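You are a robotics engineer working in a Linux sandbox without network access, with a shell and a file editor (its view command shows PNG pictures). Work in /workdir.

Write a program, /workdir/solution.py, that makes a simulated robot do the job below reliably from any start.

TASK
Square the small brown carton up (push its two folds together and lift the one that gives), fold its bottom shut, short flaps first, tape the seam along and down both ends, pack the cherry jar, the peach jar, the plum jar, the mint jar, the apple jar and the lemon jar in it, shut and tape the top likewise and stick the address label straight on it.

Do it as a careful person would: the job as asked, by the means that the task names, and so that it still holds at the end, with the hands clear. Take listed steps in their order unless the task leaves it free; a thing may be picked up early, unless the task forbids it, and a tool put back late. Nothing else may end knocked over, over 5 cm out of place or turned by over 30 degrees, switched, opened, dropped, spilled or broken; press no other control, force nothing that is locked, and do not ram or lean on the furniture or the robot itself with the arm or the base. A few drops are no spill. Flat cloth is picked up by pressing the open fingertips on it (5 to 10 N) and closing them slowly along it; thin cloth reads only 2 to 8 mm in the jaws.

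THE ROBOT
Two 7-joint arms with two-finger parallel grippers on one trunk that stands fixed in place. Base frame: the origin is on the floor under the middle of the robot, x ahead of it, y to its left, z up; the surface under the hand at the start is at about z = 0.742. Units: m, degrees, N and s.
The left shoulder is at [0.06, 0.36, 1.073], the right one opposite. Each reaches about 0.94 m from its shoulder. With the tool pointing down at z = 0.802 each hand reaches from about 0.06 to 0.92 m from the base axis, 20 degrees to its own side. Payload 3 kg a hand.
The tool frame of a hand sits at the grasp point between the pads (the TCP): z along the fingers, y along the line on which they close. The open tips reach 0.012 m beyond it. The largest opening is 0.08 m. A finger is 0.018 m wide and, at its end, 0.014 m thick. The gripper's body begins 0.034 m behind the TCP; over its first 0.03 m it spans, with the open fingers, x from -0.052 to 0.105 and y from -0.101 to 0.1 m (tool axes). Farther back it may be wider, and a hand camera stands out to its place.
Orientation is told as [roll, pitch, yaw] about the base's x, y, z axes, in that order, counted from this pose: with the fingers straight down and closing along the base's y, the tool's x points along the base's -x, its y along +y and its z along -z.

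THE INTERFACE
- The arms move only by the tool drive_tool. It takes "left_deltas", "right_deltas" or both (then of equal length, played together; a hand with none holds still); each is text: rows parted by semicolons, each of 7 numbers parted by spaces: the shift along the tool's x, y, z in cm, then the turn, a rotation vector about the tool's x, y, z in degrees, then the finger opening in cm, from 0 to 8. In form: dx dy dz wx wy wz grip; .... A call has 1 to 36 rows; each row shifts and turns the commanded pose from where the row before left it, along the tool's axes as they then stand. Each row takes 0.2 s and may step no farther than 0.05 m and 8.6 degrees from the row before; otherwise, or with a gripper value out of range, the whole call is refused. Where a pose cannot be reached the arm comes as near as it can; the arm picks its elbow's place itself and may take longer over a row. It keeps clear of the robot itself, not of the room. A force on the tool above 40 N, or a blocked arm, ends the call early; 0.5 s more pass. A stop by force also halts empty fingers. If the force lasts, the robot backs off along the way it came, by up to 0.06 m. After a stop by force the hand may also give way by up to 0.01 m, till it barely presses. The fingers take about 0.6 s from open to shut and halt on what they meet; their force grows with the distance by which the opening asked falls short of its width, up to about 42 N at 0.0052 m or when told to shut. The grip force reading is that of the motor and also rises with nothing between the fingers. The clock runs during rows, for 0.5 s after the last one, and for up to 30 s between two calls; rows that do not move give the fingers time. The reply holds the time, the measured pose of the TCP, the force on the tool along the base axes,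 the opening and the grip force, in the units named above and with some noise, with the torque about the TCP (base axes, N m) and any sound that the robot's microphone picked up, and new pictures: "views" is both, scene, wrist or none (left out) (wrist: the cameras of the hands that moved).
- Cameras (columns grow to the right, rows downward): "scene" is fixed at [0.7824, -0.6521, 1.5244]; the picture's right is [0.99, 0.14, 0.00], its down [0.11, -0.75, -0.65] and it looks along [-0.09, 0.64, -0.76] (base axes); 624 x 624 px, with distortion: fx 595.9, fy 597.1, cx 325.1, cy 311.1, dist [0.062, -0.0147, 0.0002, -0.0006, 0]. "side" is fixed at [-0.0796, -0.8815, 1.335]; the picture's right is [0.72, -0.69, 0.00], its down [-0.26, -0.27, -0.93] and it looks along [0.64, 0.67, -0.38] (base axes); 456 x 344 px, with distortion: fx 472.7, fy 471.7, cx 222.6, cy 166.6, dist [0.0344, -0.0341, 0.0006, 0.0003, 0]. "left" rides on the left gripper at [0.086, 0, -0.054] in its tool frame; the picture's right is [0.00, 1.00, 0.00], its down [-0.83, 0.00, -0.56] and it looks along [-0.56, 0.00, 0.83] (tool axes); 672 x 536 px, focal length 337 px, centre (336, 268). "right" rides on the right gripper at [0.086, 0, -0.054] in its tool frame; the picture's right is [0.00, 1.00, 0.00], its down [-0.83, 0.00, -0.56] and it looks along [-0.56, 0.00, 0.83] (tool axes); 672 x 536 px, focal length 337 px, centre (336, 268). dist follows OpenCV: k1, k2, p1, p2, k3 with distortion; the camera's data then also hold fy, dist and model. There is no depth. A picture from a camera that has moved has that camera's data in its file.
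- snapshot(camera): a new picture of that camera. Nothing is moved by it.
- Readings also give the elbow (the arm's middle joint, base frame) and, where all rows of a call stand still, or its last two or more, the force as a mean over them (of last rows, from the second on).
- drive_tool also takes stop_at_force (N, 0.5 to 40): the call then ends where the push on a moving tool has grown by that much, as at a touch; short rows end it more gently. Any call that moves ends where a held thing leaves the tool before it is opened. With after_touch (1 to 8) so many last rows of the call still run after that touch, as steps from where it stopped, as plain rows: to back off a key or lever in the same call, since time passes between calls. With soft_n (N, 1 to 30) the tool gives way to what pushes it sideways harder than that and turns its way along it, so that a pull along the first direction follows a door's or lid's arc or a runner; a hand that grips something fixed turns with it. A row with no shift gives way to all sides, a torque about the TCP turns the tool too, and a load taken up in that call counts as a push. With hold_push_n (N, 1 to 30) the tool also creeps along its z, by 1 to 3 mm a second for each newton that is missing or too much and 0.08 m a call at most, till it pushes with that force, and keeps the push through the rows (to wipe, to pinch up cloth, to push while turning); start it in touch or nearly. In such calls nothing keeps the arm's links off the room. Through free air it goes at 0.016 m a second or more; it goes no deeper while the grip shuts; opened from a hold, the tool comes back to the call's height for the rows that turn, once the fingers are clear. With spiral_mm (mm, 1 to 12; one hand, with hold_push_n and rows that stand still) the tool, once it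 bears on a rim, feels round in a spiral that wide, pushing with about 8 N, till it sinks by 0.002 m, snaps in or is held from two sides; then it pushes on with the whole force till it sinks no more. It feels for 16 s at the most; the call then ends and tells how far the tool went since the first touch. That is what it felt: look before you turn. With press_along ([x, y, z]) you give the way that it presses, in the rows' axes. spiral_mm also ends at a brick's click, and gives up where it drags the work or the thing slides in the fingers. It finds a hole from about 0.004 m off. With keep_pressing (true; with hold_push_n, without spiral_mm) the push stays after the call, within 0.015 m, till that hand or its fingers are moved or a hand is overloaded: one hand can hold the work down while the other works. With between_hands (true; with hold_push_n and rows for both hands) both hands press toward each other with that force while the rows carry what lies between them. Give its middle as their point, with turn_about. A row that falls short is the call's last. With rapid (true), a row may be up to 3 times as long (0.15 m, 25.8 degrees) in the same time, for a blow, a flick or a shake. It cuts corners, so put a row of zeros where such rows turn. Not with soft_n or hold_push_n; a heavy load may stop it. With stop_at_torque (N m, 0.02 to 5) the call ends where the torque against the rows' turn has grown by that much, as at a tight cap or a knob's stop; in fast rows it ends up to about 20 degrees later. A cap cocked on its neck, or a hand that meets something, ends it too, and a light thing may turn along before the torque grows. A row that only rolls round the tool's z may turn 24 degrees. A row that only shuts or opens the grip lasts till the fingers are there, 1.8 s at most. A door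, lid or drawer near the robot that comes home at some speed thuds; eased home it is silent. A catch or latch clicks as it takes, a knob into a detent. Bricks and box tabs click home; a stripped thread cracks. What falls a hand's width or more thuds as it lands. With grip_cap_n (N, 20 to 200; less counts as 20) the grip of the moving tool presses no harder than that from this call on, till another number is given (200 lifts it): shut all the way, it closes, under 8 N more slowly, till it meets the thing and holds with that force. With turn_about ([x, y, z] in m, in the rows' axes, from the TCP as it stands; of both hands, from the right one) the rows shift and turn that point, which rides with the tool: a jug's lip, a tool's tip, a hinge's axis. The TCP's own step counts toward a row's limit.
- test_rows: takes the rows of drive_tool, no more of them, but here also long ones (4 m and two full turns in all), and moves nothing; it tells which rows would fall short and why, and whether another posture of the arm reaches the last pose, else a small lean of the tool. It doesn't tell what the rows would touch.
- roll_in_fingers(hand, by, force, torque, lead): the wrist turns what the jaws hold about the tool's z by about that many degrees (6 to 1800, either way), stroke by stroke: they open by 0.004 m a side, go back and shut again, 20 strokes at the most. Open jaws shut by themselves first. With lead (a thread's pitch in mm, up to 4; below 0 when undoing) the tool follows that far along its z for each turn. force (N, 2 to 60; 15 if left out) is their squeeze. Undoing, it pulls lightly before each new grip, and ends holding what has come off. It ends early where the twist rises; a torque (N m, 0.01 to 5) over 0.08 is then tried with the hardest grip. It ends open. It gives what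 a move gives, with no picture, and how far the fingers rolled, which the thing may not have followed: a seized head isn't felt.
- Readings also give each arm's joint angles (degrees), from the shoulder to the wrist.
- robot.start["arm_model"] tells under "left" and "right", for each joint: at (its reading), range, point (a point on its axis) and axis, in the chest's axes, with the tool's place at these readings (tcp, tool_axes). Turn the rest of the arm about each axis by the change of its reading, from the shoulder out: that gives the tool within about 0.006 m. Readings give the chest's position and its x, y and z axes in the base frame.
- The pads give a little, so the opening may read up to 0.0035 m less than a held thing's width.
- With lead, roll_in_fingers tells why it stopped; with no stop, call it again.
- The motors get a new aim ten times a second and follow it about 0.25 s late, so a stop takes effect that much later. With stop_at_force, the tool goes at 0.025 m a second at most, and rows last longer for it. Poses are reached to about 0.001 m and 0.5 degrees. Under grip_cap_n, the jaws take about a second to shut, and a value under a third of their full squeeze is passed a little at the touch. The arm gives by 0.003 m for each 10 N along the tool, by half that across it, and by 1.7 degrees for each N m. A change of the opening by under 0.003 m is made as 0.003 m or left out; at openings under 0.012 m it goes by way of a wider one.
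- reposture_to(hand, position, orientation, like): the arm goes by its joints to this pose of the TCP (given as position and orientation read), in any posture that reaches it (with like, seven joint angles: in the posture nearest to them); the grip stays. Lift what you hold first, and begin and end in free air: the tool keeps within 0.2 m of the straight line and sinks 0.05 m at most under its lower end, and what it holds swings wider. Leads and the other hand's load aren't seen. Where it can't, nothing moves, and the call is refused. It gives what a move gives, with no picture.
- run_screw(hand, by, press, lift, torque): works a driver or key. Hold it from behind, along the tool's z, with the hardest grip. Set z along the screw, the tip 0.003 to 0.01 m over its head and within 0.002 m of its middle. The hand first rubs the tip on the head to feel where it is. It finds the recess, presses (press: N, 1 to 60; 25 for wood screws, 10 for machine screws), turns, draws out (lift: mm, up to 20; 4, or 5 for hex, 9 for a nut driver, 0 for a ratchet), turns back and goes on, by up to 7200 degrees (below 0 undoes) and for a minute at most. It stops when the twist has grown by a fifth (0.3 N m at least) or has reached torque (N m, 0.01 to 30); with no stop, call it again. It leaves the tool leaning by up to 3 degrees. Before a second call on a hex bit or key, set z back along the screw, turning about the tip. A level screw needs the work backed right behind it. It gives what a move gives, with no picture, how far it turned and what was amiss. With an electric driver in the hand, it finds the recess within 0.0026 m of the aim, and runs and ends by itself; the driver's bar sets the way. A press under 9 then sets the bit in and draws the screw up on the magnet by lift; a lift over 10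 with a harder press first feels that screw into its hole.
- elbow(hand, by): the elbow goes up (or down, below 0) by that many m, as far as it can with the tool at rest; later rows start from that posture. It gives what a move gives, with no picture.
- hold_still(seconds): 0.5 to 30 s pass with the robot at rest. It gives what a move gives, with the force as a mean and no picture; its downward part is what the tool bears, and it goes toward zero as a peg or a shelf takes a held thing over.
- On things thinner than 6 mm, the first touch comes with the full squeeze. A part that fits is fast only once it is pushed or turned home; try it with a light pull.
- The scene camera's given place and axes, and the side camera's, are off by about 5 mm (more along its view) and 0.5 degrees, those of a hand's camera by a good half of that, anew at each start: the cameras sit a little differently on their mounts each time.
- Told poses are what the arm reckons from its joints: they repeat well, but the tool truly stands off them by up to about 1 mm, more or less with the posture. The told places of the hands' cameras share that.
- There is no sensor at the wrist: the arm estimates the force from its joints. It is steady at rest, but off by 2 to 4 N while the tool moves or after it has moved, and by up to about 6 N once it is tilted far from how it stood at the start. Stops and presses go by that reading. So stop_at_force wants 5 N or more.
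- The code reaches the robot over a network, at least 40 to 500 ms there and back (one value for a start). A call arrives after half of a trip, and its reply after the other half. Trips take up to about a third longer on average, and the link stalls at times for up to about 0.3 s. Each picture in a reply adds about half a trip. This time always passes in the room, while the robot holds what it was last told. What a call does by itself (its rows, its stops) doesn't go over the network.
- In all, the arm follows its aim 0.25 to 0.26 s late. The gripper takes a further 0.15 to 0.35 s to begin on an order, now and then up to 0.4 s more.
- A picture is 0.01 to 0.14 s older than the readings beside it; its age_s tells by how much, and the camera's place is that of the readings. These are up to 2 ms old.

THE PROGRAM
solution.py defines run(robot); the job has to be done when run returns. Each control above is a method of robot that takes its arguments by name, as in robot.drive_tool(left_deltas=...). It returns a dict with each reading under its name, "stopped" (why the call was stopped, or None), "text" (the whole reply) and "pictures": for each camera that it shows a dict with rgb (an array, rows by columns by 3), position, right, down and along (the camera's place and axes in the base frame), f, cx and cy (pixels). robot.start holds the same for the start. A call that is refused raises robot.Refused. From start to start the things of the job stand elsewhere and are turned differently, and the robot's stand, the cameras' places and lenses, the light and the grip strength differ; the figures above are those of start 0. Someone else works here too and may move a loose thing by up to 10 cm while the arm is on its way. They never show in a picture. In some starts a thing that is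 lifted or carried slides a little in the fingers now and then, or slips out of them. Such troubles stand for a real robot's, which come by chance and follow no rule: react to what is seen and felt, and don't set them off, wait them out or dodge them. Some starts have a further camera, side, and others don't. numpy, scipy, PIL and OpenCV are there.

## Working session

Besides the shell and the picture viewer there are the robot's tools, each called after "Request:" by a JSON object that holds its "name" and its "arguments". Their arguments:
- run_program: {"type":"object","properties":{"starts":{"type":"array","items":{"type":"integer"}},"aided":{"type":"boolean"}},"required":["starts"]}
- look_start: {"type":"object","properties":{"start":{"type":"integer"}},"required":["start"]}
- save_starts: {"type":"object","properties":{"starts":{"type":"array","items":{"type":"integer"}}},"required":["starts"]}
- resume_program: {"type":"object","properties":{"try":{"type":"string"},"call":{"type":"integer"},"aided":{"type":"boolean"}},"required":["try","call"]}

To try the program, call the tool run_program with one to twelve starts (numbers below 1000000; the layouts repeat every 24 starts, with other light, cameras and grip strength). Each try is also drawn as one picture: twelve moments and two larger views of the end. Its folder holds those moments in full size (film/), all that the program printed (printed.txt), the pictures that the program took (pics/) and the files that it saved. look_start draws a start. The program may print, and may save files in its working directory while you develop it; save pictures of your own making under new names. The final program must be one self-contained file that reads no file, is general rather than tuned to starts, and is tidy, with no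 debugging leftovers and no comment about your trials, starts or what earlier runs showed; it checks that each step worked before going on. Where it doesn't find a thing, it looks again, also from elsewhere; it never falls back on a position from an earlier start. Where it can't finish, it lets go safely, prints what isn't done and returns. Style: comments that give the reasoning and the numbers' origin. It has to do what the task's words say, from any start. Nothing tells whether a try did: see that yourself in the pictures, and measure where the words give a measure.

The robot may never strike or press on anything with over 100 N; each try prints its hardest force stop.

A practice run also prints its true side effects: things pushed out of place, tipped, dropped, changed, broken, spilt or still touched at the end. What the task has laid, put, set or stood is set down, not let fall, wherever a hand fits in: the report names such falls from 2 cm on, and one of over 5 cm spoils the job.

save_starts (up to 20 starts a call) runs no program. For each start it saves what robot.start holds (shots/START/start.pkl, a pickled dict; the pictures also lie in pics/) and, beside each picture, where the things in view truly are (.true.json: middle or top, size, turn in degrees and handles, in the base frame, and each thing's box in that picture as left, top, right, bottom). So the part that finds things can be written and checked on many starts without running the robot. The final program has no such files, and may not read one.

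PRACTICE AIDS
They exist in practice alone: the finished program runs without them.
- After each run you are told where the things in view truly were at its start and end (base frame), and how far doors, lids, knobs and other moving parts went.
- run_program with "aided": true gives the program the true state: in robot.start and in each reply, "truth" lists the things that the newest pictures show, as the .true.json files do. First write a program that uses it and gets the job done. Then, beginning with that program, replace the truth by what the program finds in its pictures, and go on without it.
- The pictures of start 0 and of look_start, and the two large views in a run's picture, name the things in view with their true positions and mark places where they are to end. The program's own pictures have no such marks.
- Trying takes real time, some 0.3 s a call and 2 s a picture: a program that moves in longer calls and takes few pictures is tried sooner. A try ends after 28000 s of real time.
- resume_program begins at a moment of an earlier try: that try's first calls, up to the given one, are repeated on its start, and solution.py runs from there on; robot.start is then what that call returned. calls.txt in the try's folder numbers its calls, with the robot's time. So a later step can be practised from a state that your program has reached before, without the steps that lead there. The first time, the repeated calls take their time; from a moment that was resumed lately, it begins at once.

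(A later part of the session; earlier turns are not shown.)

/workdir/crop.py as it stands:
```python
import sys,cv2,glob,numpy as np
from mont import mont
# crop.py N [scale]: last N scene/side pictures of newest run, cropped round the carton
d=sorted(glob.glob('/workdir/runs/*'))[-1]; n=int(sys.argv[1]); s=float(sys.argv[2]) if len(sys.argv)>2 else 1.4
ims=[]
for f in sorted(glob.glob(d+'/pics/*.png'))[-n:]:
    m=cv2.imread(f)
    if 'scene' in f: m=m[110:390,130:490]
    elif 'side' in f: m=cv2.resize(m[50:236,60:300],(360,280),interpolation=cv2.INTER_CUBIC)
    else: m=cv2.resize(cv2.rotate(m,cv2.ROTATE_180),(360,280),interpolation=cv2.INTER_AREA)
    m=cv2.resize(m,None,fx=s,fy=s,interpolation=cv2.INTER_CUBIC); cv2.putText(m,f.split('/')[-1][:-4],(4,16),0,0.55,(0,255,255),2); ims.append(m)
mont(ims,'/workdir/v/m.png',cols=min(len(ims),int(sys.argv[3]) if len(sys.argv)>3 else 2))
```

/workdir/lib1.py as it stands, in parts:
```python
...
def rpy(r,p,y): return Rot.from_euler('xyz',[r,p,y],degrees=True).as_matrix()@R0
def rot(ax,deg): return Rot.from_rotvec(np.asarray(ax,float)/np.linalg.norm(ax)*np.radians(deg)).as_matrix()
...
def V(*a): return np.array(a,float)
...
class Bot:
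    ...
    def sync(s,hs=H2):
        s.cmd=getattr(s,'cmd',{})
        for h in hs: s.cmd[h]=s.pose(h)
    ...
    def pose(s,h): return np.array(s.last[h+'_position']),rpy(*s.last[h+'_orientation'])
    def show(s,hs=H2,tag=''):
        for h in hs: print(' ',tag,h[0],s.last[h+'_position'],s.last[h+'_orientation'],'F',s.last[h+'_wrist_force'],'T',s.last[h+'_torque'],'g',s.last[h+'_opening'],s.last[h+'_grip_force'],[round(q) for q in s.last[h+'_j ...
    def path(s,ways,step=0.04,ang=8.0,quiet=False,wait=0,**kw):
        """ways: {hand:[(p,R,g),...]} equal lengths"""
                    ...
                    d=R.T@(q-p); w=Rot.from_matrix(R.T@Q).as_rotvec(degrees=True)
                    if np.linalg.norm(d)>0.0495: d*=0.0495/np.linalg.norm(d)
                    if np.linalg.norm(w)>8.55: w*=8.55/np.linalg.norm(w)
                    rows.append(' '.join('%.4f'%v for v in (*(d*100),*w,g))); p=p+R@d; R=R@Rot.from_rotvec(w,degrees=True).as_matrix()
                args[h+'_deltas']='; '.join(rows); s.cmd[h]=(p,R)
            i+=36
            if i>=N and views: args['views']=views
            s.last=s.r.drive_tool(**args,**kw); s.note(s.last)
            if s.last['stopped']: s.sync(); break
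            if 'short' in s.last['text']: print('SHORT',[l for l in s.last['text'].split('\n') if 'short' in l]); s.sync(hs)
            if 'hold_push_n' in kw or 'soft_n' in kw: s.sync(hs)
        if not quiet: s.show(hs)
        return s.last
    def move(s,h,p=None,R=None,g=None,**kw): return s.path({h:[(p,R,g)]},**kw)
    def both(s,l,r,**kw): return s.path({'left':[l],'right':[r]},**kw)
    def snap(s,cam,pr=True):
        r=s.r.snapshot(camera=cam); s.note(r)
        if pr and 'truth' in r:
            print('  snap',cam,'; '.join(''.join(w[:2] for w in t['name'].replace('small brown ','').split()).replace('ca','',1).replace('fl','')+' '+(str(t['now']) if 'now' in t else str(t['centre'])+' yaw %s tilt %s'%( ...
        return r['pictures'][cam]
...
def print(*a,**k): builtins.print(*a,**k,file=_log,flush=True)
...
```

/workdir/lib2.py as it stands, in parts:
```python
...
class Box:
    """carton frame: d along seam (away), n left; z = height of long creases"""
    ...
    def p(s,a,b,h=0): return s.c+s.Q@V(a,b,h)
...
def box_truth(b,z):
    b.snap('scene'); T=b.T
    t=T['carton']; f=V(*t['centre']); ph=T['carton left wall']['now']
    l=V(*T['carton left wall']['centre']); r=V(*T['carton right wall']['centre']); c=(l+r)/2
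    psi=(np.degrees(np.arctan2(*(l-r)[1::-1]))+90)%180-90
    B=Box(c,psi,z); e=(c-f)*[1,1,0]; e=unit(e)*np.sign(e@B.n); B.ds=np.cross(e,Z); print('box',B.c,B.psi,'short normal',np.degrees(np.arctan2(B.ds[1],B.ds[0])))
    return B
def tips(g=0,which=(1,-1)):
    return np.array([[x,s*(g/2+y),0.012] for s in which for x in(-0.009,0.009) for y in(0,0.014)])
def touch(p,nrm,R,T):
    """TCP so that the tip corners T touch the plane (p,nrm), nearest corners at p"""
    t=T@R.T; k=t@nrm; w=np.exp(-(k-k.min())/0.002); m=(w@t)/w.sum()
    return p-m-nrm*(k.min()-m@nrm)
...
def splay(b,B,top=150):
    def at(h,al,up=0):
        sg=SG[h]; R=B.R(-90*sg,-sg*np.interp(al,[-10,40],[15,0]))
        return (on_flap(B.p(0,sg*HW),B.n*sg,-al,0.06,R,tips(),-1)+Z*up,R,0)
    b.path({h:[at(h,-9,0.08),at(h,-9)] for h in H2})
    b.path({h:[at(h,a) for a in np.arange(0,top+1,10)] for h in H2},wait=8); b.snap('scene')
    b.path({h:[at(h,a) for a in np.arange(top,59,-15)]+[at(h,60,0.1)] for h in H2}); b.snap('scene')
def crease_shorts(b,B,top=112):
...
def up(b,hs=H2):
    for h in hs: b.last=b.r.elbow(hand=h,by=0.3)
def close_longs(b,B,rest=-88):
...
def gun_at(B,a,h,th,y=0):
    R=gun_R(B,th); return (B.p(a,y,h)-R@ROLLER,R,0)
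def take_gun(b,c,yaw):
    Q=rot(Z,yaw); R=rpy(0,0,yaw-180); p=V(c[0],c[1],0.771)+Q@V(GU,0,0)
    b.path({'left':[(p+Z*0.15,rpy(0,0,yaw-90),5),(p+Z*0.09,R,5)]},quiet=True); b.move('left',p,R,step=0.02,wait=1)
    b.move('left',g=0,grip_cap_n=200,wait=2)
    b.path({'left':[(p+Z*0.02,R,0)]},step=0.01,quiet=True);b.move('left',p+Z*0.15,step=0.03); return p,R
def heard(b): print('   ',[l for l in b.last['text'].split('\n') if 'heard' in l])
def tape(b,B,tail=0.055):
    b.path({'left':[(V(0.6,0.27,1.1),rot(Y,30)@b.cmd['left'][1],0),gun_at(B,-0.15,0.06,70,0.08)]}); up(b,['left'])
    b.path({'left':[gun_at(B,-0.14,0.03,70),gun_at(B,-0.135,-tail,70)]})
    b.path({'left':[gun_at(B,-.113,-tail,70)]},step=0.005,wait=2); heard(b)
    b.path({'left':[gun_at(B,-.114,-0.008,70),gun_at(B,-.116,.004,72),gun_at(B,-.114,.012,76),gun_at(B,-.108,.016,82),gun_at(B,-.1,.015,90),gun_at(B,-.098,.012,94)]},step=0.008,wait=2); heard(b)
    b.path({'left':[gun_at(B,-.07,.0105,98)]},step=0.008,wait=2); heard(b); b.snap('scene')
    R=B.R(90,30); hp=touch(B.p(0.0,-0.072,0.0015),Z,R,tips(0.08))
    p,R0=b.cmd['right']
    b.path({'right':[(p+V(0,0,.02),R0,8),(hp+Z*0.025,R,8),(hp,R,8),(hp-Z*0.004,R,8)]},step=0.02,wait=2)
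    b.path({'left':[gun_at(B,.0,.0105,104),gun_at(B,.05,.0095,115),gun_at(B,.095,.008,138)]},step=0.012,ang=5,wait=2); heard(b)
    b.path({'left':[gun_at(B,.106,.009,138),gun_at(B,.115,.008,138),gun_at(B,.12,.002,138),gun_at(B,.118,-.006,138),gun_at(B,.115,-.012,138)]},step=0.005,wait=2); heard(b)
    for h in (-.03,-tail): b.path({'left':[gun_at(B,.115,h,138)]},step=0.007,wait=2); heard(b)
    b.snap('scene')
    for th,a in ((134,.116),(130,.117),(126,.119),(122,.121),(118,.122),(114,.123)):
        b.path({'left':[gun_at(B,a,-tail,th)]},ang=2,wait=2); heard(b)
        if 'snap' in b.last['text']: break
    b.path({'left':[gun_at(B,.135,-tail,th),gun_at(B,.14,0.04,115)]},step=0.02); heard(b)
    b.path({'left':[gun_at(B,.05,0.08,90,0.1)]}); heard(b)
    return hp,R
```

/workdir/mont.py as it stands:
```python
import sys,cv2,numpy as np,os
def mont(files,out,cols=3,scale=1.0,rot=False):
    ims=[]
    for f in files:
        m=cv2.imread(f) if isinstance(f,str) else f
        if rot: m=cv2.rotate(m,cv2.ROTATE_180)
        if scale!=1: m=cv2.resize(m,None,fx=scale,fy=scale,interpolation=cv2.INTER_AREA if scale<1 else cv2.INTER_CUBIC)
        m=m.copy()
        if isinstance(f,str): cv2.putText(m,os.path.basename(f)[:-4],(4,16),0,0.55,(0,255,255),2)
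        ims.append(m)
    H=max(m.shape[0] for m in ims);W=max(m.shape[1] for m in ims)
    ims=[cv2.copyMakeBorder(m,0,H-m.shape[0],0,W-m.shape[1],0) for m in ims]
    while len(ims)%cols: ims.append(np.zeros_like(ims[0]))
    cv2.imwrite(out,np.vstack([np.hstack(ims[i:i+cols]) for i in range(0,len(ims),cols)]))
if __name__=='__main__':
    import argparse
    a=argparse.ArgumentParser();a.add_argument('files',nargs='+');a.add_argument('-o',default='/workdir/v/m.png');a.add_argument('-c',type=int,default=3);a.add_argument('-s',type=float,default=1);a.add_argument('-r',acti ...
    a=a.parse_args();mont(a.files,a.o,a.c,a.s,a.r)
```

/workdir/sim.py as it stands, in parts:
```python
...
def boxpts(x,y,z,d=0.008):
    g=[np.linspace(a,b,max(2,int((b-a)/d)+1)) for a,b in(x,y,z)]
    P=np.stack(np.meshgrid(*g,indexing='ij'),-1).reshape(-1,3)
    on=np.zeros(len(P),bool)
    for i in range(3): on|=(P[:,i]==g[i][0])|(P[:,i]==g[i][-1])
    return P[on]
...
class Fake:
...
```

```bash
cd /workdir; python3 - <<'E'
s=open('lib1.py').read()
s=s.replace("            if s.last['stopped']: s.sync(); break\n","            if s.last['stopped']:\n                s.sync()\n                if 'stop_at_force' not in kw: s.show(); raise SystemExit('stopped: '+s.last['stopped'])\n                break\n")
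s=s.replace("s.sync(hs)\n            if 'hold_push_n'","s.show(); raise SystemExit('short')\n            if 'hold_push_n'")
open('lib1.py','w').write(s)
E
cat > solution.py <<'E'
import sys; sys.path.insert(0,'/workdir')
from lib2 import *
def run(robot,fake=False,W=(0.63,0.0),psi=25):
    b=Bot(robot); B=Box(W,psi,0.9085); B.ds=B.d
    b.both(([0.6,0.2,1.1],rpy(0,0,-90),4),([0.55,-0.3,1.1],rpy(0,0,45),0))
    c=V(0.712,-0.037,0.9675); R=rpy(0,0,-93)
    b.path({'left':[(c+Z*0.1,R,4),(c,R,4)]},quiet=True)
    b.move('left',g=0,grip_cap_n=25,quiet=True)
    c2=B.p(0.018,0.0765,0.059)
    b.path({'left':[(c+Z*0.015,R,0),(c2+Z*0.015,B.R(),0),(c2,None,0)]},wait=2,quiet=True)
    b.move('left',g=3,grip_cap_n=200,quiet=True); b.move('left',c2+Z*0.1,quiet=True); up(b)
    if not fake: B=box_truth(b,0.9085)
    splay(b,B); up(b)
    if not fake: B=box_truth(b,0.9085)
    crease_shorts(b,B); up(b)
    if not fake: B=box_truth(b,0.9085)
    close_longs(b,B); up(b,['left'])
    if not fake: B=box_truth(b,0.9085)
    pg,Rg=take_gun(b,(0.673,0.3135),8.6)
    if fake: robot.extra=np.vstack([sim.boxpts((-.11,.195),(-.012,.012),(-.02,.028)),sim.boxpts((.03,.132),(-.074,.028),(-.03,.028)),sim.boxpts((.125,.195),(0,.047),(-.027,.028))])
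    hp,R=tape(b,B)
    b.path({'left':[(V(0.65,0.27,1.08),rot(Y,30)@Rg,0),(pg+Z*0.1,Rg,0)]})
    b.path({'left':[(pg+Z*0.02,Rg,0),(pg,Rg,0)]},step=0.015,wait=2); b.move('left',g=5,wait=2); b.move('left',pg+Z*0.15)
    b.path({'right':[(hp+Z*0.05,R,8),(V(0.79,-0.04,0.99),rpy(0,0,150),8)]}); b.snap('right'); b.snap('scene'); b.snap('side')
if __name__=='__main__':
    import sim
    run(sim.Fake(),True,(0.63,float(sys.argv[1])))
E
python3 solution.py 0
```

```text
  1 lr arms 308 wall 98 l[15,2,1,112,0,66,-73] r[6,-10,1,126,0,64,-38]
  2 l arms 199 wall 119 lq4 49 l[28,47,6,63,-5,70,-60]
  3 l arms 204 wall 216 l[28,47,6,63,-5,70,-60]
  4 l arms 189 wall 172 l[39,19,-13,109,5,52,49]
  5 l arms 248 wall 176 l[39,19,-13,109,5,52,49]
  6 l arms 237 wall 156 l[40,13,-14,102,3,65,50]
  7 l ELBOW arms 237 wall 144 l[29,13,-2,102,1,65,52]
  8 r ELBOW arms 237 wall 144 r[6,-10,1,126,0,64,-38]
  9 lr arms 39 wall 126 l[22,14,6,118,12,37,-46] r[15,26,11,96,12,58,-97]
 10 lr arms 52 wall 137 l[24,22,2,121,-1,37,-38] r[19,35,4,99,-3,46,-91]
 11 lr arms 123 wall 123 l[24,6,2,114,0,60,-39] r[18,22,5,91,-2,67,-92]
 12 l ELBOW arms 127 wall 123 l[24,6,2,114,0,60,-39]
 13 r ELBOW arms 127 wall 123 r[20,22,2,91,-1,67,-92]
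 14 lr arms 94 wall 125 l[7,35,16,92,14,37,-146] r[28,1,7,143,23,16,-13]
 15 lr arms 22 wall 133 l[21,36,8,95,0,44,-128] r[29,19,5,127,15,13,-7]
 16 lr arms 23 wall 141 l[13,26,13,89,8,52,-135] r[29,-2,5,130,12,32,-3]
 17 l ELBOW arms 97 wall 161 l[23,25,2,88,14,53,-138]
 18 r ELBOW arms 97 wall 161 r[29,-2,5,130,12,32,-3]
 19 lr arms 66 wall 83 l[20,-14,-2,142,37,36,-74] r[22,23,4,94,-2,63,-88]
 20 l ELBOW arms 192 wall 83 l[20,-14,-2,142,37,36,-74]
 21 r ELBOW arms 192 wall 83 r[25,23,2,94,-1,63,-88]
 22 r arms 192 wall 83 r[25,31,2,99,-1,50,-88]
 23 l arms 177 wall 88 l[25,7,-1,142,68,21,-103]
 24 l arms 41 wall 120 l[26,20,8,122,79,18,-105]
 25 r arms 51 wall 157 r[4,45,9,78,25,67,-116]
 26 r arms 37 wall 157 r[12,39,13,87,29,59,-108]
 27 r arms 8 wall 157 r[15,50,16,67,16,82,-126]
 28 l arms 19 wall 101 l[21,-4,3,141,68,27,-99]
 29 l ELBOW arms 116 wall 101 l[21,-4,3,141,68,27,-99]
 30 l arms 118 wall 103 l[0,35,3,101,-3,44,-166]
 31 l arms 124 wall 107 lz 62 l[1,45,3,99,-3,36,-166]
 32 l arms 150 wall 107 lz 62 l[1,45,3,99,-3,36,-166]
 33 l arms 140 wall 107 lz 72 l[1,43,3,100,-3,38,-166]
 34 l arms 124 wall 107 l[0,29,4,100,-2,51,-167]
 35 l arms 83 wall 62 llim 10 l[19,-27,28,155,153,49,-168]
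 36 l ELBOW arms 106 wall 14 llim 10 l[48,-24,-1,154,154,43,-181]
 37 l arms 26 wall 37 llim 5 l[48,4,-1,144,159,60,-189]
 38 l arms 47 wall 128 llim 5 l[46,5,-2,143,156,60,-187]
 39 l arms 20 wall 96 llim 8 l[42,0,-7,134,141,51,-149]
 40 l arms 17 wall 110 l[40,3,-9,131,136,53,-141]
 41 r arms 17 wall 120 r[10,33,12,96,28,57,-112]
 42 l arms 17 wall 123 l[22,38,-16,88,119,67,-80]
 43 l arms 35 wall 177 l[21,43,-16,83,119,68,-80]
 44 l arms 37 wall 179 l[20,45,-15,83,120,69,-81]
 45 l arms 39 wall 179 l[20,47,-15,82,121,70,-83]
 46 l arms 37 wall 181 l[21,45,-15,85,121,69,-87]
 47 l arms 37 wall 185 l[22,43,-16,88,121,69,-92]
 48 l arms 36 wall 189 l[23,41,-16,90,121,69,-96]
 49 l arms 36 wall 190 l[24,39,-16,92,122,69,-101]
 50 l arms 35 wall 190 l[25,37,-16,94,122,69,-106]
 51 l arms 35 wall 189 l[26,36,-16,97,122,68,-110]
 52 l arms 35 wall 181 l[26,31,-18,92,117,65,-100]
 53 l arms 55 wall 93 l[33,-6,-18,132,116,58,-135]
 54 l arms 134 wall 99 l[27,37,-26,100,21,48,-181]
 55 l arms 242 wall 107 lz 62 l[23,48,-22,98,26,39,-184]
 56 l arms 255 wall 107 lz 62 l[23,48,-22,98,26,39,-184]
 57 l arms 242 wall 107 l[28,33,-28,100,19,53,-179]
 58 r FAIL RIGHT ROW 7 arms 180 wall 107 rq4 26 r[23,65,4,27,-3,88,-126]
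```

```bash
cd /workdir; sed -i "s/gun_at(B,-0.15,0.06,70,0.08)\]}); up(b,\['left'\])/gun_at(B,-0.15,0.06,70,0.08)]})/" lib2.py; sed -i "s/V(0.79,-0.04,0.99),rpy(0,0,150)/V(0.76,-0.06,0.99),rpy(0,0,150)/" solution.py; python3 solution.py 0 | sed -n '35,42p;52,60p'
```

```text
 35 l arms 83 wall 62 llim 10 l[19,-27,28,155,153,49,-168]
 36 l arms 26 wall 76 llim 5 l[14,5,33,144,158,59,-191]
 37 l arms 47 wall 116 llim 6 l[13,6,31,142,155,59,-190]
 38 l arms 20 wall 105 llim 8 l[9,0,27,134,141,51,-149]
 39 l arms 17 wall 109 l[7,3,25,130,136,52,-142]
 40 r arms 17 wall 111 r[10,33,12,96,28,57,-112]
 41 l arms 17 wall 106 l[-1,39,15,87,106,56,-84]
 42 l arms 35 wall 107 l[-1,43,14,82,104,57,-84]
 52 l arms 55 wall 106 l[-3,-6,17,132,117,61,-133]
 53 l arms 134 wall 95 l[-2,34,5,101,-4,45,-165]
 54 l arms 242 wall 105 lz 62 l[-1,45,5,99,-5,36,-165]
 55 l arms 255 wall 106 lz 62 l[-1,45,5,99,-5,36,-165]
 56 l arms 242 wall 104 l[-2,29,6,100,-4,51,-166]
 57 r arms 191 wall 104 r[20,45,6,62,-4,72,-125]
```

Request:
{"name": "resume_program", "arguments": {"try": "023_start0", "call": 104, "aided": true}}

```text
start 0: the program crashed; ended at 360 s after 69 calls; force stops 0; side effects: gift carton front bottom is still touched; gift gun is still touched; picture: runs/038_start0/film.png
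truly, at the start (base frame, m): small brown carton middle [0.71, 0.045, 0.744], turned -90.0 degrees; cherry jar middle [0.645, 0.215, 0.77], turned -105.0 degrees; small brown carton inside top [0.67, 0.045, 0.82], turned -90.0 degrees; peach jar middle [0.736, 0.18, 0.77], turned -87.0 degrees; plum jar middle [0.809, 0.215, 0.77], turned -91.0 degrees; mint jar middle [0.636, -0.4, 0.77], turned -87.0 degrees; apple jar middle [0.667, -0.257, 0.77], turned -166.0 degrees; lemon jar middle [0.897, -0.303, 0.77], turned -11.0 degrees; address label middle [0.76, -0.395, 0.817], turned -90.0 degrees; small brown carton left bottom flap middle [0.63, 0.075, 0.75], turned to 0.0 degrees (shut 90.0, open 0.0); small brown carton front bottom flap middle [0.626, 0.045, 0.744], turned to 0.0 degrees (shut 90.0, open 0.0); small brown carton right bottom flap middle [0.63, -0.135, 0.746], turned to -0.0 degrees (shut 90.0, open 0.0); small brown carton back bottom flap middle [0.626, -0.105, 0.753], turned to 0.0 degrees (shut 90.0, open 0.0); small brown carton left wall middle [0.71, 0.075, 0.75], turned to 2.0 degrees (shut 90.0, open 0.0); label feeder middle [0.786, -0.395, 0.779], turned -90.0 degrees; small brown carton right wall middle [0.71, -0.135, 0.746], turned to 2.0 degrees (shut 90.0, open 0.0)
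truly, at the end (base frame, m): small brown carton middle [0.683, -0.101, 0.863], turned 16.0 degrees; cherry jar middle [0.584, 0.4, 0.77], turned -105.0 degrees; small brown carton inside top [0.662, -0.027, 0.903], turned 16.0 degrees; peach jar middle [0.661, 0.41, 0.77], turned -117.0 degrees; plum jar middle [0.585, 0.252, 0.77], turned -91.0 degrees; mint jar middle [0.681, -0.55, 0.77], turned -87.0 degrees; apple jar middle [0.6, -0.55, 0.77], turned -166.0 degrees; lemon jar middle [0.897, -0.303, 0.77], turned -11.0 degrees; address label middle [0.76, -0.395, 0.817], turned -90.0 degrees; small brown carton front bottom flap middle [0.673, -0.064, 0.91], turned to 88.1 degrees (shut 90.0, open 0.0); red tape gun middle [0.619, 0.156, 1.101], turned -9.0 degrees; small brown carton right bottom flap middle [0.725, -0.01, 0.905], turned to 89.6 degrees (shut 90.0, open 0.0); small brown carton left bottom flap middle [0.592, -0.045, 0.906], turned to 89.5 degrees (shut 90.0, open 0.0); small brown carton back bottom flap middle [0.64, 0.027, 0.942], turned to 29.2 degrees (shut 90.0, open 0.0); small brown carton right wall middle [0.762, 0.002, 0.863], turned to 92.4 degrees (shut 90.0, open 0.0); small brown carton back wall middle [0.635, 0.045, 0.863], turned to 87.6 degrees (shut 90.0, open 0.0)
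truly, parts that move: small brown carton left bottom flap turns from 90 (shut) to 0 (open) degrees: 0 at the start, -15.5 to 112.6 on the way, 89.5 at the end; small brown carton front bottom flap turns from 90 (shut) to 0 (open) degrees: 0 at the start, -148.4 to 90.4 on the way, 88.1 at the end; small brown carton right bottom flap turns from 90 (shut) to 0 (open) degrees: -0 at the start, -9.4 to 109.3 on the way, 89.6 at the end; small brown carton back bottom flap turns from 90 (shut) to 0 (open) degrees: 0 at the start, -150.5 to 90.3 on the way, 29.2 at the end; small brown carton left wall turns from 90 (shut) to 0 (open) degrees: 2 at the start, 2 to 92 on the way, 90.9 at the end; small brown carton right wall turns from 90 (shut) to 0 (open) degrees: 2 at the start, 2 to 92.5 on the way, 92.4 at the end; small brown carton right top flap turns from 90 (shut) to 0 (open) degrees: 0 at the start, 0 to 0 on the way, 0 at the end; small brown carton back wall turns from 90 (shut) to 0 (open) degrees: 93.8 at the start, 87.5 to 98.2 on the way, 87.6 at the end
stopped: stopped in row 7 (left hand): the arm was blocked; the commanded pose is now the measured one
```

```bash
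cd /workdir; W=150 ./lg | sed 's/ T \[[^]]*\]//' ; python3 crop.py 4 1.3 2
```

```text
/workdir/runs/038_start0
   l [0.6007, 0.2004, 1.0993] [-0.2, -0.2, -90.1] F [0.0, -0.5, -0.3] g 0.04 0.1 [-11, 2, 28, 112, -1, 66, -73]  
   r [0.5514, -0.3006, 1.0996] [0.1, 0.2, 45.2] F [-1.7, 1.8, -2.5] g 0.0081 0.0 [-14, -11, 20, 126, 4, 65, -41]  
  snap scene  [0.662, -0.069, 0.863] yaw 25.0 tilt 90; babo 0.0; ribo -9.4; lebo -7.8; frbo 0.1; bawa 98.2; riwa 81.8; lewa 81.8
box [0.639  0.004  0.9085] 24.88741171092454 short normal 17.487997376148556
   l [0.614, 0.0578, 0.9818] [0.0, -14.6, -65.2] F [-0.9, 1.1, 0.0] g 0.0 29.1 [7, 16, 21, 116, 5, 37, -42]  
   r [0.664, -0.0505, 0.9818] [0.1, -14.9, 114.9] F [-0.5, 1.5, -1.2] g 0.0003 0.1 [-3, 32, 32, 94, -1, 59, -89]  
   l [0.5896, 0.1103, 0.8699] [-0.2, 0.4, -65.1] F [-1.9, 5.1, 1.4] g 0.0 29.0 [8, 24, 18, 119, -12, 39, -32]  
   r [0.6885, -0.1038, 0.8694] [0.1, -0.2, 115.0] F [-0.2, -2.5, -1.7] g 0.0003 0.0 [3, 39, 22, 96, -18, 49, -82]  
  snap scene  [0.662, -0.069, 0.863] yaw 24.0 tilt 90; babo -150.5; frbo -148.4; bawa 93.8; bato 0.4; frto 1.0; riwa 86.3; lewa 86.3
   l [0.59, 0.1111, 1.0521] [-0.2, 0.2, -65.1] F [-0.8, 0.9, -1.5] g 0.0 29.0 [5, 8, 21, 112, -3, 61, -38]  
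   r [0.6895, -0.1037, 1.0508] [0.2, -0.3, 115.0] F [-0.7, 1.8, -2.7] g 0.0003 0.1 [1, 26, 26, 88, -12, 69, -86]  
  snap scene  [0.661, -0.069, 0.863] yaw 25.0 tilt 90; frbo -82.9; babo -84.1; bawa 94.5; ribo -9.4; lebo -7.8; riwa 85.5; lewa 85.5
  snap scene  [0.661, -0.069, 0.863] yaw 25.0 tilt 90; frbo -82.9; babo -84.1; bawa 94.5; ribo -9.4; lebo -7.8; riwa 85.5; lewa 85.5
box [0.634  0.003  0.9085] 24.88741171092454 short normal 20.55604521958348
   l [0.7591, 0.0699, 0.9682] [23.9, -0.1, -155.2] F [1.8, 2.1, 12.2] g 0.0 29.4 [-6, 40, 32, 89, -4, 39, -136]  
   r [0.5017, -0.0556, 0.9628] [10.2, -19.7, 25.0] F [-1.3, -2.1, 0.0] g 0.0003 0.1 [4, 2, 31, 142, 21, 17, -11]  
   l [0.6829, 0.0255, 0.9037] [8.2, -0.1, -155.1] F [2.6, 2.0, 4.3] g 0.0 29.3 [6, 38, 25, 94, -14, 45, -120]  
   r [0.5814, -0.0229, 0.9065] [8.1, -20.1, 25.0] F [-1.2, 2.0, 1.9] g 0.0 0.0 [12, 21, 20, 127, -3, 13, 6]  
  snap scene  [0.68, -0.069, 0.863] yaw 28.0 tilt 90; lebo 112.6; ribo 109.3; lewa 92.0; riwa 92.0; bawa 88.0; babo -83.9; frbo -82.7
   l [0.7193, 0.0393, 1.066] [18.5, -0.2, -155.1] F [-0.9, 1.6, 0.0] g 0.0 29.5 [-3, 30, 33, 87, -5, 53, -128]  
   r [0.5451, -0.0345, 1.0603] [9.5, -19.7, 25.0] F [-0.3, -1.5, -0.1] g 0.0003 0.1 [5, -2, 28, 129, 14, 33, -4]  
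  snap scene  [0.679, -0.069, 0.863] yaw 27.0 tilt 90; lebo 63.1; ribo 61.2; lewa 92.0; babo -83.9; riwa 92.0; frbo -82.6; bawa 88.0
  snap scene  [0.679, -0.069, 0.863] yaw 27.0 tilt 90; lebo 63.1; ribo 61.2; lewa 92.0; riwa 92.0; babo -83.9; frbo -82.6; bawa 88.0
box [ 0.6425 -0.0015  0.9085] 26.923892703426702 short normal 28.401895607138936
   l [0.5345, 0.1679, 1.0586] [-0.4, -30.1, -62.8] F [0.9, 0.7, 0.2] g 0.0797 0.0 [3, -13, 15, 141, 43, 37, -76]  
   r [0.6756, -0.0663, 1.0208] [0.4, -0.3, 117.1] F [-1.0, 1.0, -0.9] g 0.08 0.0 [1, 29, 30, 89, -15, 66, -83]  
   r [0.6755, -0.0653, 0.9231] [0.0, 0.0, 116.9] F [-5.1, -2.8, 18.3] g 0.0794 0.1 [13, 33, 15, 95, -10, 53, -85]  
  snap scene  [0.681, -0.069, 0.863] yaw 27.0 tilt 90; frbo -85.2; ribo 86.7; lebo 86.5; lewa 91.9; riwa 91.9; frto 0.9; bawa 88.1
   l [0.5356, 0.152, 0.9046] [-0.2, -30.2, -63.1] F [-0.8, 1.9, 0.2] g 0.0797 0.1 [7, 8, 18, 141, 66, 18, -100]  
   l [0.6045, 0.0193, 0.9253] [0.0, -39.8, -62.9] F [-1.9, 5.2, 15.2] g 0.0797 0.1 [-4, 26, 41, 123, 57, 6, -90]  
  snap scene  [0.683, -0.071, 0.863] yaw 27.0 tilt 90; babo 90.3; frbo -85.5; lebo 90.0; bawa 89.1; ribo 90.0; lewa 91.0; riwa 91.0
   r [0.7578, -0.1511, 0.9031] [0.2, -30.3, 117.1] F [-1.4, 1.0, -3.0] g 0.08 0.1 [-5, 52, 23, 70, 12, 70, -111]  
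   r [0.685, -0.0083, 0.9255] [0.1, -32.9, 117.0] F [-2.6, -4.3, 8.5] g 0.08 0.0 [2, 44, 27, 83, 17, 60, -103]  
  snap scene  [0.683, -0.072, 0.863] yaw 27.0 tilt 90; babo 90.3; frbo 90.3; ribo 90.0; lebo 90.0; bawa 89.1; riwa 90.9; lewa 90.9
   r [0.6649, 0.0115, 0.9253] [-0.1, -33.5, 150.4] F [-4.4, -2.3, 18.0] g 0.08 0.0 [8, 56, 29, 59, 5, 86, -123]  
  snap scene  [0.684, -0.072, 0.863] yaw 27.0 tilt 90; babo 90.3; ribo 90.0; frbo 90.3; lebo 90.0; bawa 89.1; riwa 90.9; lewa 90.9
   l [0.5503, 0.1246, 1.0047] [-0.1, -39.9, -62.9] F [1.6, -0.2, 0.6] g 0.0797 0.0 [-19, -3, 43, 139, 70, 28, -98]  
  snap scene  [0.684, -0.072, 0.863] yaw 27.0 tilt 90; babo 90.3; ribo 90.0; frbo 90.3; lebo 90.0; bawa 89.1; riwa 90.9; lewa 90.9
   l [0.5508, 0.1248, 1.005] [-0.1, -39.9, -63.0] F [1.2, 0.2, 0.2] g 0.0797 0.1 [-19, -3, 43, 139, 70, 28, -98]  
   r [0.6648, 0.0118, 0.9253] [-0.1, -33.5, 150.5] F [-5.1, -2.6, 18.7] g 0.08 0.1 [8, 56, 29, 59, 5, 86, -123]  
  snap scene  [0.684, -0.072, 0.863] yaw 27.0 tilt 90; babo 90.3; ribo 90.0; frbo 90.3; lebo 90.0; bawa 89.1; riwa 90.9; lewa 90.9
box [ 0.647  -0.004   0.9085] 27.28420729362307 short normal 28.551391872960213
   l [0.7222, 0.3202, 0.7702] [0.1, 0.0, -171.4] F [-1.0, 1.5, 0.7] g 0.0499 0.1 [-22, 50, 28, 97, -33, 41, -148]  
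   l [0.7223, 0.3202, 0.7701] [0.0, -0.1, -171.2] F [-1.2, 2.2, -0.7] g 0.022 41.8 [-22, 50, 28, 97, -33, 42, -148]  
   l [0.7222, 0.3204, 0.9201] [0.0, -0.3, -171.4] F [0.0, 2.2, -5.6] g 0.022 42.6 [-27, 35, 36, 99, -24, 54, -153]  
   l [0.3937, -0.0455, 1.1275] [89.3, -69.6, -152.0] F [3.5, 2.8, -3.1] g 0.022 42.0 [-11, -37, 58, 153, 157, 54, -154]  
   l [0.443, -0.1101, 1.0126] [90.4, -70.1, -153.1] F [2.8, 0.7, -1.5] g 0.022 42.1 [-76, -14, 123, 140, 164, 62, -180]  
   l [0.4615, -0.1015, 1.0124] [90.3, -71.4, -153.1] F [-2.6, -0.4, -4.0] g 0.022 41.8 [-77, -16, 122, 139, 162, 63, -176]  
    []
   l [0.5396, -0.0598, 1.1071] [-102.2, -87.0, 39.7] F [-5.2, 2.5, 6.6] g 0.0223 42.0 [-80, -5, 115, 131, 145, 52, -148]  
    ['heard: rip, rip']
   l [0.5761, -0.0408, 1.1056] [-94.4, -82.9, 31.6] F [-7.1, 3.0, 2.6] g 0.022 42.0 [-84, -12, 114, 128, 142, 58, -136]  
    []
  snap scene  [0.685, -0.073, 0.863] yaw 27.0 tilt 90; babo 90.3; ribo 90.0; frbo 90.3; lebo 90.0; bawa 89.1; riwa 90.9
   r [0.6795, -0.0669, 0.9254] [0.2, -30.2, 117.6] F [-1.7, -4.8, 10.6] g 0.0794 0.0 [-3, 39, 26, 90, 16, 60, -107]  
   l [0.832, 0.0906, 1.0632] [-90.1, -41.3, 27.4] F [3.5, 0.2, 0.6] g 0.022 42.0 [-134, -51, 130, 88, 139, 78, -70]  
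    []
   l [0.8503, 0.0999, 1.0472] [-90.5, -39.5, 27.4] F [2.9, 0.9, 8.4] g 0.0232 41.8 [-137, -55, 131, 82, 140, 79, -67]  
    []
   l [0.8531, 0.1029, 1.0323] [-90.4, -39.6, 28.0] F [11.0, 5.0, 13.8] g 0.0254 41.5 [-139, -56, 133, 82, 140, 79, -69]  
    []
   l [0.8539, 0.1037, 1.0084] [-91.1, -38.9, 28.6] F [14.4, 4.6, 14.6] g 0.0295 41.7 [-140, -58, 134, 82, 142, 80, -70]  
    []
  snap scene  [0.683, -0.102, 0.863] yaw 15.0 tilt 90; frbo 90.4; ribo 93.2; lebo 90.1; babo 20.5; riwa 92.4; bawa 87.6
   l [0.8455, 0.0999, 1.016] [-91.7, -42.8, 29.8] F [16.0, 6.4, 13.7] g 0.0301 42.0 [-138, -56, 133, 84, 143, 79, -74]  
    []
   l [0.8387, 0.098, 1.026] [-91.6, -47.1, 30.1] F [22.0, 10.4, 18.7] g 0.0301 41.8 [-135, -55, 131, 87, 143, 79, -78]  
    []
   l [0.8258, 0.0877, 1.0311] [-93.0, -49.9, 30.3] F [7.6, 3.9, 18.4] g 0.0307 42.5 [-133, -53, 131, 90, 143, 80, -82]  
    []
   l [0.8173, 0.0863, 1.038] [-93.4, -54.0, 30.7] F [10.0, 7.7, 20.7] g 0.031 42.0 [-132, -52, 129, 92, 143, 81, -86]  
    []
   l [0.8081, 0.0836, 1.0451] [-94.2, -58.3, 31.5] F [10.6, 11.4, 24.6] g 0.0313 42.1 [-129, -51, 128, 94, 143, 81, -91]  
    []
   l [0.799, 0.0803, 1.0515] [-95.3, -61.9, 32.8] F [11.8, 13.8, 31.1] g 0.0316 42.4 [-128, -49, 128, 96, 143, 81, -95]  
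    []
   l [0.8124, 0.0796, 1.1271] [-89.9, -65.0, 27.2] F [3.3, 2.7, -4.0] g 0.022 42.1 [-126, -46, 123, 92, 137, 77, -90]  
    []
   l [0.6146, 0.0909, 1.1706] [-46.6, -89.9, -16.1] F [4.4, 2.1, -4.6] g 0.022 41.9 [-86, 14, 106, 129, 114, 46, -140]  
    []
   l [0.6273, 0.1521, 1.1391] [34.5, -66.0, -132.6] F [1.2, 1.3, -3.2] g 0.022 41.9 [-55, 20, 65, 111, 58, 70, -128] stopped in 
   r [0.6794, -0.0654, 0.9269] [-0.3, -30.2, 118.0] F [-2.9, -2.2, 3.4] g 0.0797 0.0 [-3, 39, 27, 90, 16, 59, -107] stopped in 
```

View /workdir/v/m.png

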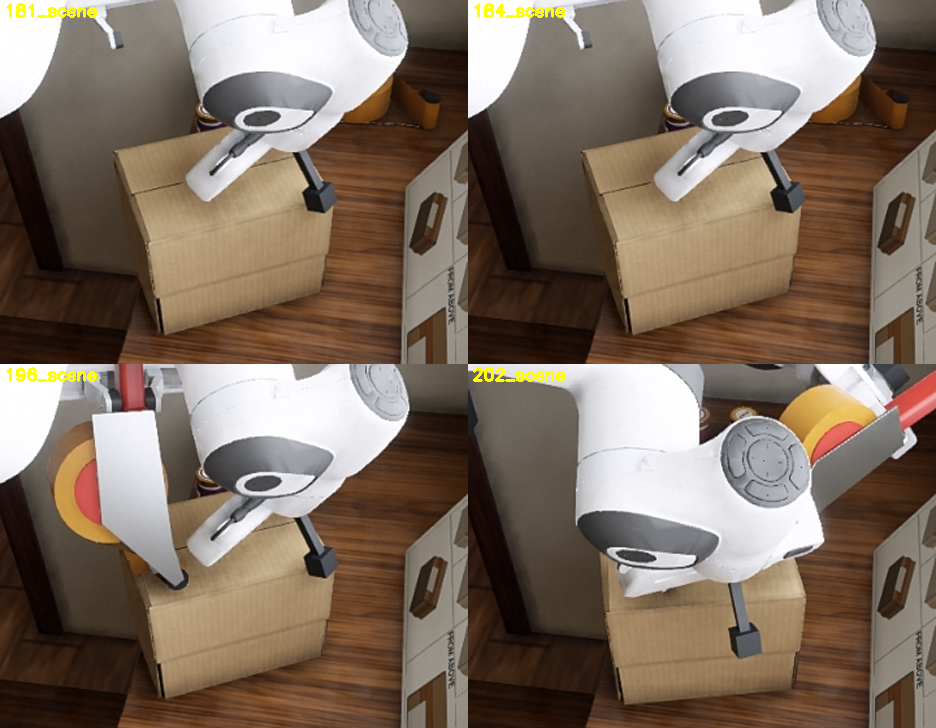

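```bash
cd /workdir; ls runs/038_start0/film; python3 - <<'E'
import cv2,glob,numpy as np
from mont import mont
a=cv2.resize(cv2.imread('runs/038_start0/pics/196_scene.png')[150:350,160:360],None,fx=3,fy=3,interpolation=cv2.INTER_CUBIC)
fs=sorted(glob.glob('runs/038_start0/film/*'))
b=cv2.imread(fs[-1]); print(b.shape)
mont([a,cv2.resize(b,None,fx=600/b.shape[0],fy=600/b.shape[0])],'v/m.png',cols=2)
E
```

```text
00_222s.png
01_238s.png
02_242s.png
03_254s.png
04_265s.png
05_270s.png
06_279s.png
07_294s.png
08_299s.png
09_319s.png
10_328s.png
11_360s.png
(400, 640, 3)
```

View /workdir/v/m.png

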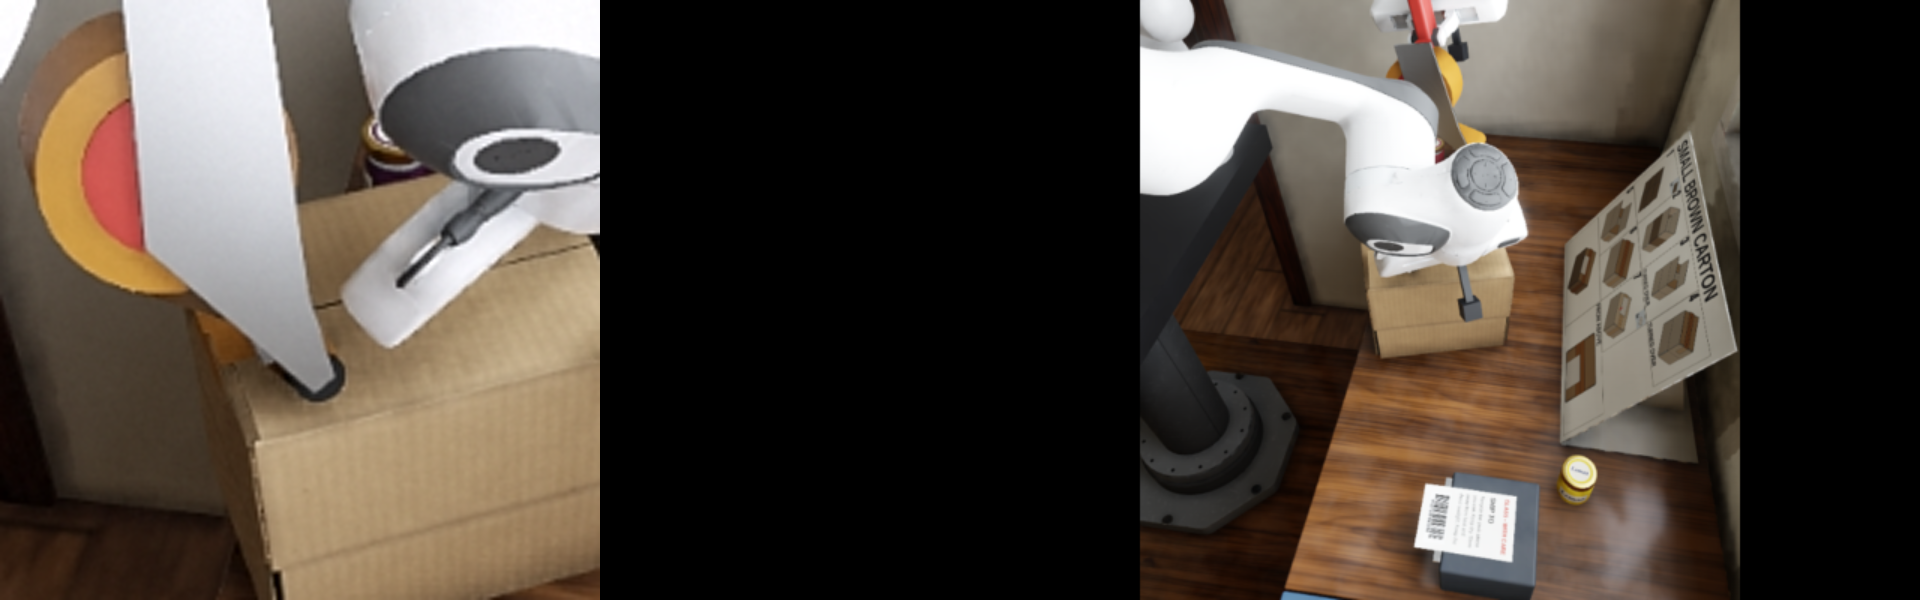

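```bash
cd /workdir; W=170 ./lg | sed -n '41,54p'; grep -l "tape gun" runs/038_start0/pics/* | head; tail -32 runs/038_start0/calls.txt | tr '\n' ';'
```

```text
   r [0.6648, 0.0118, 0.9253] [-0.1, -33.5, 150.5] F [-5.1, -2.6, 18.7] T [-0.18, 0.33, -0.07] g 0.08 0.1 [8, 56, 29, 59, 5, 86, -123]  
  snap scene  [0.684, -0.072, 0.863] yaw 27.0 tilt 90; babo 90.3; ribo 90.0; frbo 90.3; lebo 90.0; bawa 89.1; riwa 90.9; lewa 90.9
box [ 0.647  -0.004   0.9085] 27.28420729362307 short normal 28.551391872960213
   l [0.7222, 0.3202, 0.7702] [0.1, 0.0, -171.4] F [-1.0, 1.5, 0.7] T [-0.16, 0.03, 0.33] g 0.0499 0.1 [-22, 50, 28, 97, -33, 41, -148]  
   l [0.7223, 0.3202, 0.7701] [0.0, -0.1, -171.2] F [-1.2, 2.2, -0.7] T [0.0, -0.27, 0.3] g 0.022 41.8 [-22, 50, 28, 97, -33, 42, -148]  
   l [0.7222, 0.3204, 0.9201] [0.0, -0.3, -171.4] F [0.0, 2.2, -5.6] T [-0.32, 0.42, 0.06] g 0.022 42.6 [-27, 35, 36, 99, -24, 54, -153]  
   l [0.3937, -0.0455, 1.1275] [89.3, -69.6, -152.0] F [3.5, 2.8, -3.1] T [0.11, 0.27, -0.52] g 0.022 42.0 [-11, -37, 58, 153, 157, 54, -154]  
   l [0.443, -0.1101, 1.0126] [90.4, -70.1, -153.1] F [2.8, 0.7, -1.5] T [0.37, 0.37, -0.15] g 0.022 42.1 [-76, -14, 123, 140, 164, 62, -180]  
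   l [0.4615, -0.1015, 1.0124] [90.3, -71.4, -153.1] F [-2.6, -0.4, -4.0] T [-0.3, 0.8, 0.08] g 0.022 41.8 [-77, -16, 122, 139, 162, 63, -176]  
    []
   l [0.5396, -0.0598, 1.1071] [-102.2, -87.0, 39.7] F [-5.2, 2.5, 6.6] T [0.1, -0.63, 0.17] g 0.0223 42.0 [-80, -5, 115, 131, 145, 52, -148]  
    ['heard: rip, rip']
   l [0.5761, -0.0408, 1.1056] [-94.4, -82.9, 31.6] F [-7.1, 3.0, 2.6] T [0.03, -0.32, 0.14] g 0.022 42.0 [-84, -12, 114, 128, 142, 58, -136]  
    []
142 296.3 s snapshot;143 298.9 s drive_tool;144 299.0 s snapshot;145 300.2 s hold_still;146 301.1 s elbow;147 301.2 s snapshot;148 305.7 s drive_tool;149 307.5 s drive_tool;150 309.3 s drive_tool;151 310.4 s drive_tool;152 312.0 s drive_tool;153 316.8 s drive_tool;154 318.6 s drive_tool;155 320.6 s drive_tool;156 326.1 s drive_tool;157 328.4 s drive_tool;158 328.5 s snapshot;159 331.4 s drive_tool;160 337.6 s drive_tool;161 340.8 s drive_tool;162 342.4 s drive_tool;163 344.2 s drive_tool;164 344.4 s snapshot;165 345.8 s drive_tool;166 347.3 s drive_tool;167 348.7 s drive_tool;168 350.1 s drive_tool;169 351.5 s drive_tool;170 352.9 s drive_tool;171 355.5 s drive_tool;172 357.5 s drive_tool;173 360.3 s drive_tool;
```

```bash
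cd /workdir; python3 - <<'E'
s=open('lib2.py').read()
i=s.index('def tape(')
s=s[:i]+'''def gunchk(b):
    b.T.pop('red tape gun',None); b.snap('scene',False); t=b.T.get('red tape gun')
    if t: p,R=b.pose('left'); print('    gun',(R.T@(V(*t['centre'])-p)*1000).round(),(R.T@(V(*t['handles'][0])-p)*1000).round(),t['yaw'],t['tilt'],'ctn',b.T['carton']['centre'],b.T['carton']['yaw'])
def tape(b,B,tail=0.055):
    gunchk(b)
    b.path({'left':[(V(0.62,0.27,1.1),rot(Y,35)@b.cmd['left'][1],0),gun_at(B,-0.125,0.06,90,0.08)]}); gunchk(b)
    b.path({'left':[gun_at(B,-0.135,0.03,90),gun_at(B,-0.135,-tail,90)]})
    b.path({'left':[gun_at(B,-.113,-tail,90)]},step=0.005,wait=2); heard(b); gunchk(b)
    b.path({'left':[gun_at(B,-.113,-0.008,90)]},step=0.008,wait=2); heard(b)
    b.path({'left':[gun_at(B,-.115,.004,92),gun_at(B,-.113,.012,94),gun_at(B,-.107,.016,96),gun_at(B,-.099,.015,98),gun_at(B,-.097,.012,100)]},step=0.008,wait=2); heard(b); gunchk(b)
    b.path({'left':[gun_at(B,-.075,.0105,100)]},step=0.008,wait=2); heard(b); gunchk(b)
    R=B.R(90,30); hp=touch(B.p(0.0,-0.070,0.0015),Z,R,tips(0.08))
    p,R0=b.cmd['right']
    b.path({'right':[(p+V(0,0,.02),R0,8),(hp+Z*0.025,R,8),(hp,R,8),(hp-Z*0.005,R,8)]},step=0.02,wait=2)
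    b.path({'left':[gun_at(B,.0,.0105,104),gun_at(B,.05,.0095,115),gun_at(B,.095,.008,138)]},step=0.012,ang=5,wait=2); heard(b); gunchk(b)
    b.path({'left':[gun_at(B,.108,.009,138),gun_at(B,.12,.01,138),gun_at(B,.126,.004,138),gun_at(B,.125,-.008,138),gun_at(B,.117,-.016,138)]},step=0.005,wait=2); heard(b)
    for h in (-.035,-tail): b.path({'left':[gun_at(B,.116,h,138)]},step=0.007,wait=2); heard(b)
    gunchk(b)
    for th,a in ((134,.116),(130,.117),(126,.119),(122,.121),(118,.122),(114,.123)):
        b.path({'left':[gun_at(B,a,-tail,th)]},ang=2,wait=2); heard(b)
        if 'snap' in b.last['text']: break
    b.path({'left':[gun_at(B,.135,-tail,th),gun_at(B,.14,0.04,115)]},step=0.02); heard(b)
    b.path({'left':[gun_at(B,.05,0.08,90,0.1)]}); heard(b); gunchk(b)
    return hp,R
'''
open('lib2.py','w').write(s)
E
cat > solution.py <<'E'
import sys; sys.path.insert(0,'/workdir')
from lib2 import *
def run(robot,fake=False):
    b=Bot(robot); B=Box((0.647,-0.004),27.3,0.9085)
    if fake: b.T['carton']=0
    pg,Rg=take_gun(b,(0.673,0.3135),8.6)
    hp,R=tape(b,B)
    b.path({'left':[(V(0.65,0.27,1.08),rot(Y,30)@Rg,0),(pg+Z*0.1,Rg,0)]},quiet=True)
    b.path({'left':[(pg+Z*0.02,Rg,0),(pg,Rg,0)]},step=0.015,wait=2); b.move('left',g=5,wait=2,quiet=True); b.move('left',pg+Z*0.15,quiet=True)
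    b.path({'right':[(hp+Z*0.05,R,8),(V(0.76,-0.06,0.99),rpy(0,0,150),8)]}); b.snap('right'); b.snap('scene'); b.snap('side')
if __name__=='__main__':
    import sim
    run(sim.Fake(q={'left':[-19,-3,43,139,70,28,-98],'right':[8,56,29,59,5,86,-123]}),True)
E
python3 solution.py
```

```text
  1 l arms 115 wall 23 l[-25,40,32,100,-28,48,-152]
  2 l arms 123 wall 21 lz 62 l[-22,50,27,97,-32,41,-149]
  3 l arms 159 wall 21 lz 62 l[-22,50,27,97,-32,41,-149]
  4 l arms 146 wall 21 lz 72 l[-22,47,29,98,-31,43,-149]
  5 l arms 119 wall 21 l[-27,35,35,99,-24,54,-154]
  6 l arms 110 wall 32 l[-20,-30,53,148,144,59,-132]
  7 l arms 41 wall 62 l[-27,19,68,134,150,48,-178]
  8 l arms 56 wall 57 l[-28,21,66,132,147,47,-177]
  9 l arms 53 wall 59 l[-34,11,74,132,147,46,-167]
 10 l arms 40 wall 63 l[-38,14,74,127,139,42,-152]
 11 l arms 38 wall 54 l[-37,17,72,125,135,41,-152]
 12 r arms 33 wall 54 r[-2,39,26,91,16,58,-107]
 13 l arms 71 wall 9 l[-23,50,50,84,87,38,-86]
 14 l arms 125 wall 16 l[-21,55,47,79,84,39,-85]
 15 l arms 123 wall 16 l[-21,56,47,79,85,39,-87]
 16 l arms 124 wall 16 l[-20,58,47,78,85,40,-88]
 17 l arms 123 wall 13 l[-21,57,48,81,86,39,-94]
 18 l arms 119 wall 10 l[-22,55,49,83,88,38,-99]
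 19 l arms 113 wall 8 l[-23,54,50,85,89,38,-104]
 20 l arms 108 wall 6 l[-24,53,51,87,90,37,-109]
 21 l arms 102 wall 5 l[-25,51,52,90,92,37,-115]
 22 l arms 97 wall 3 l[-26,50,53,92,94,36,-120]
 23 l arms 103 wall 5 l[-26,43,53,88,89,35,-106]
 24 l arms 154 wall 9 l[-60,-15,72,131,124,67,-129]
 25 l arms 201 wall -12 l[-34,44,44,99,-37,53,-146]
 26 l arms 242 wall -15 lz 62 l[-29,54,37,96,-43,45,-143]
 27 l arms 254 wall -15 lz 62 l[-29,54,37,96,-43,45,-143]
 28 l arms 242 wall -15 l[-36,40,47,98,-34,57,-148]
 29 r arms 191 wall -8 r[12,47,19,62,-14,73,-121]
```

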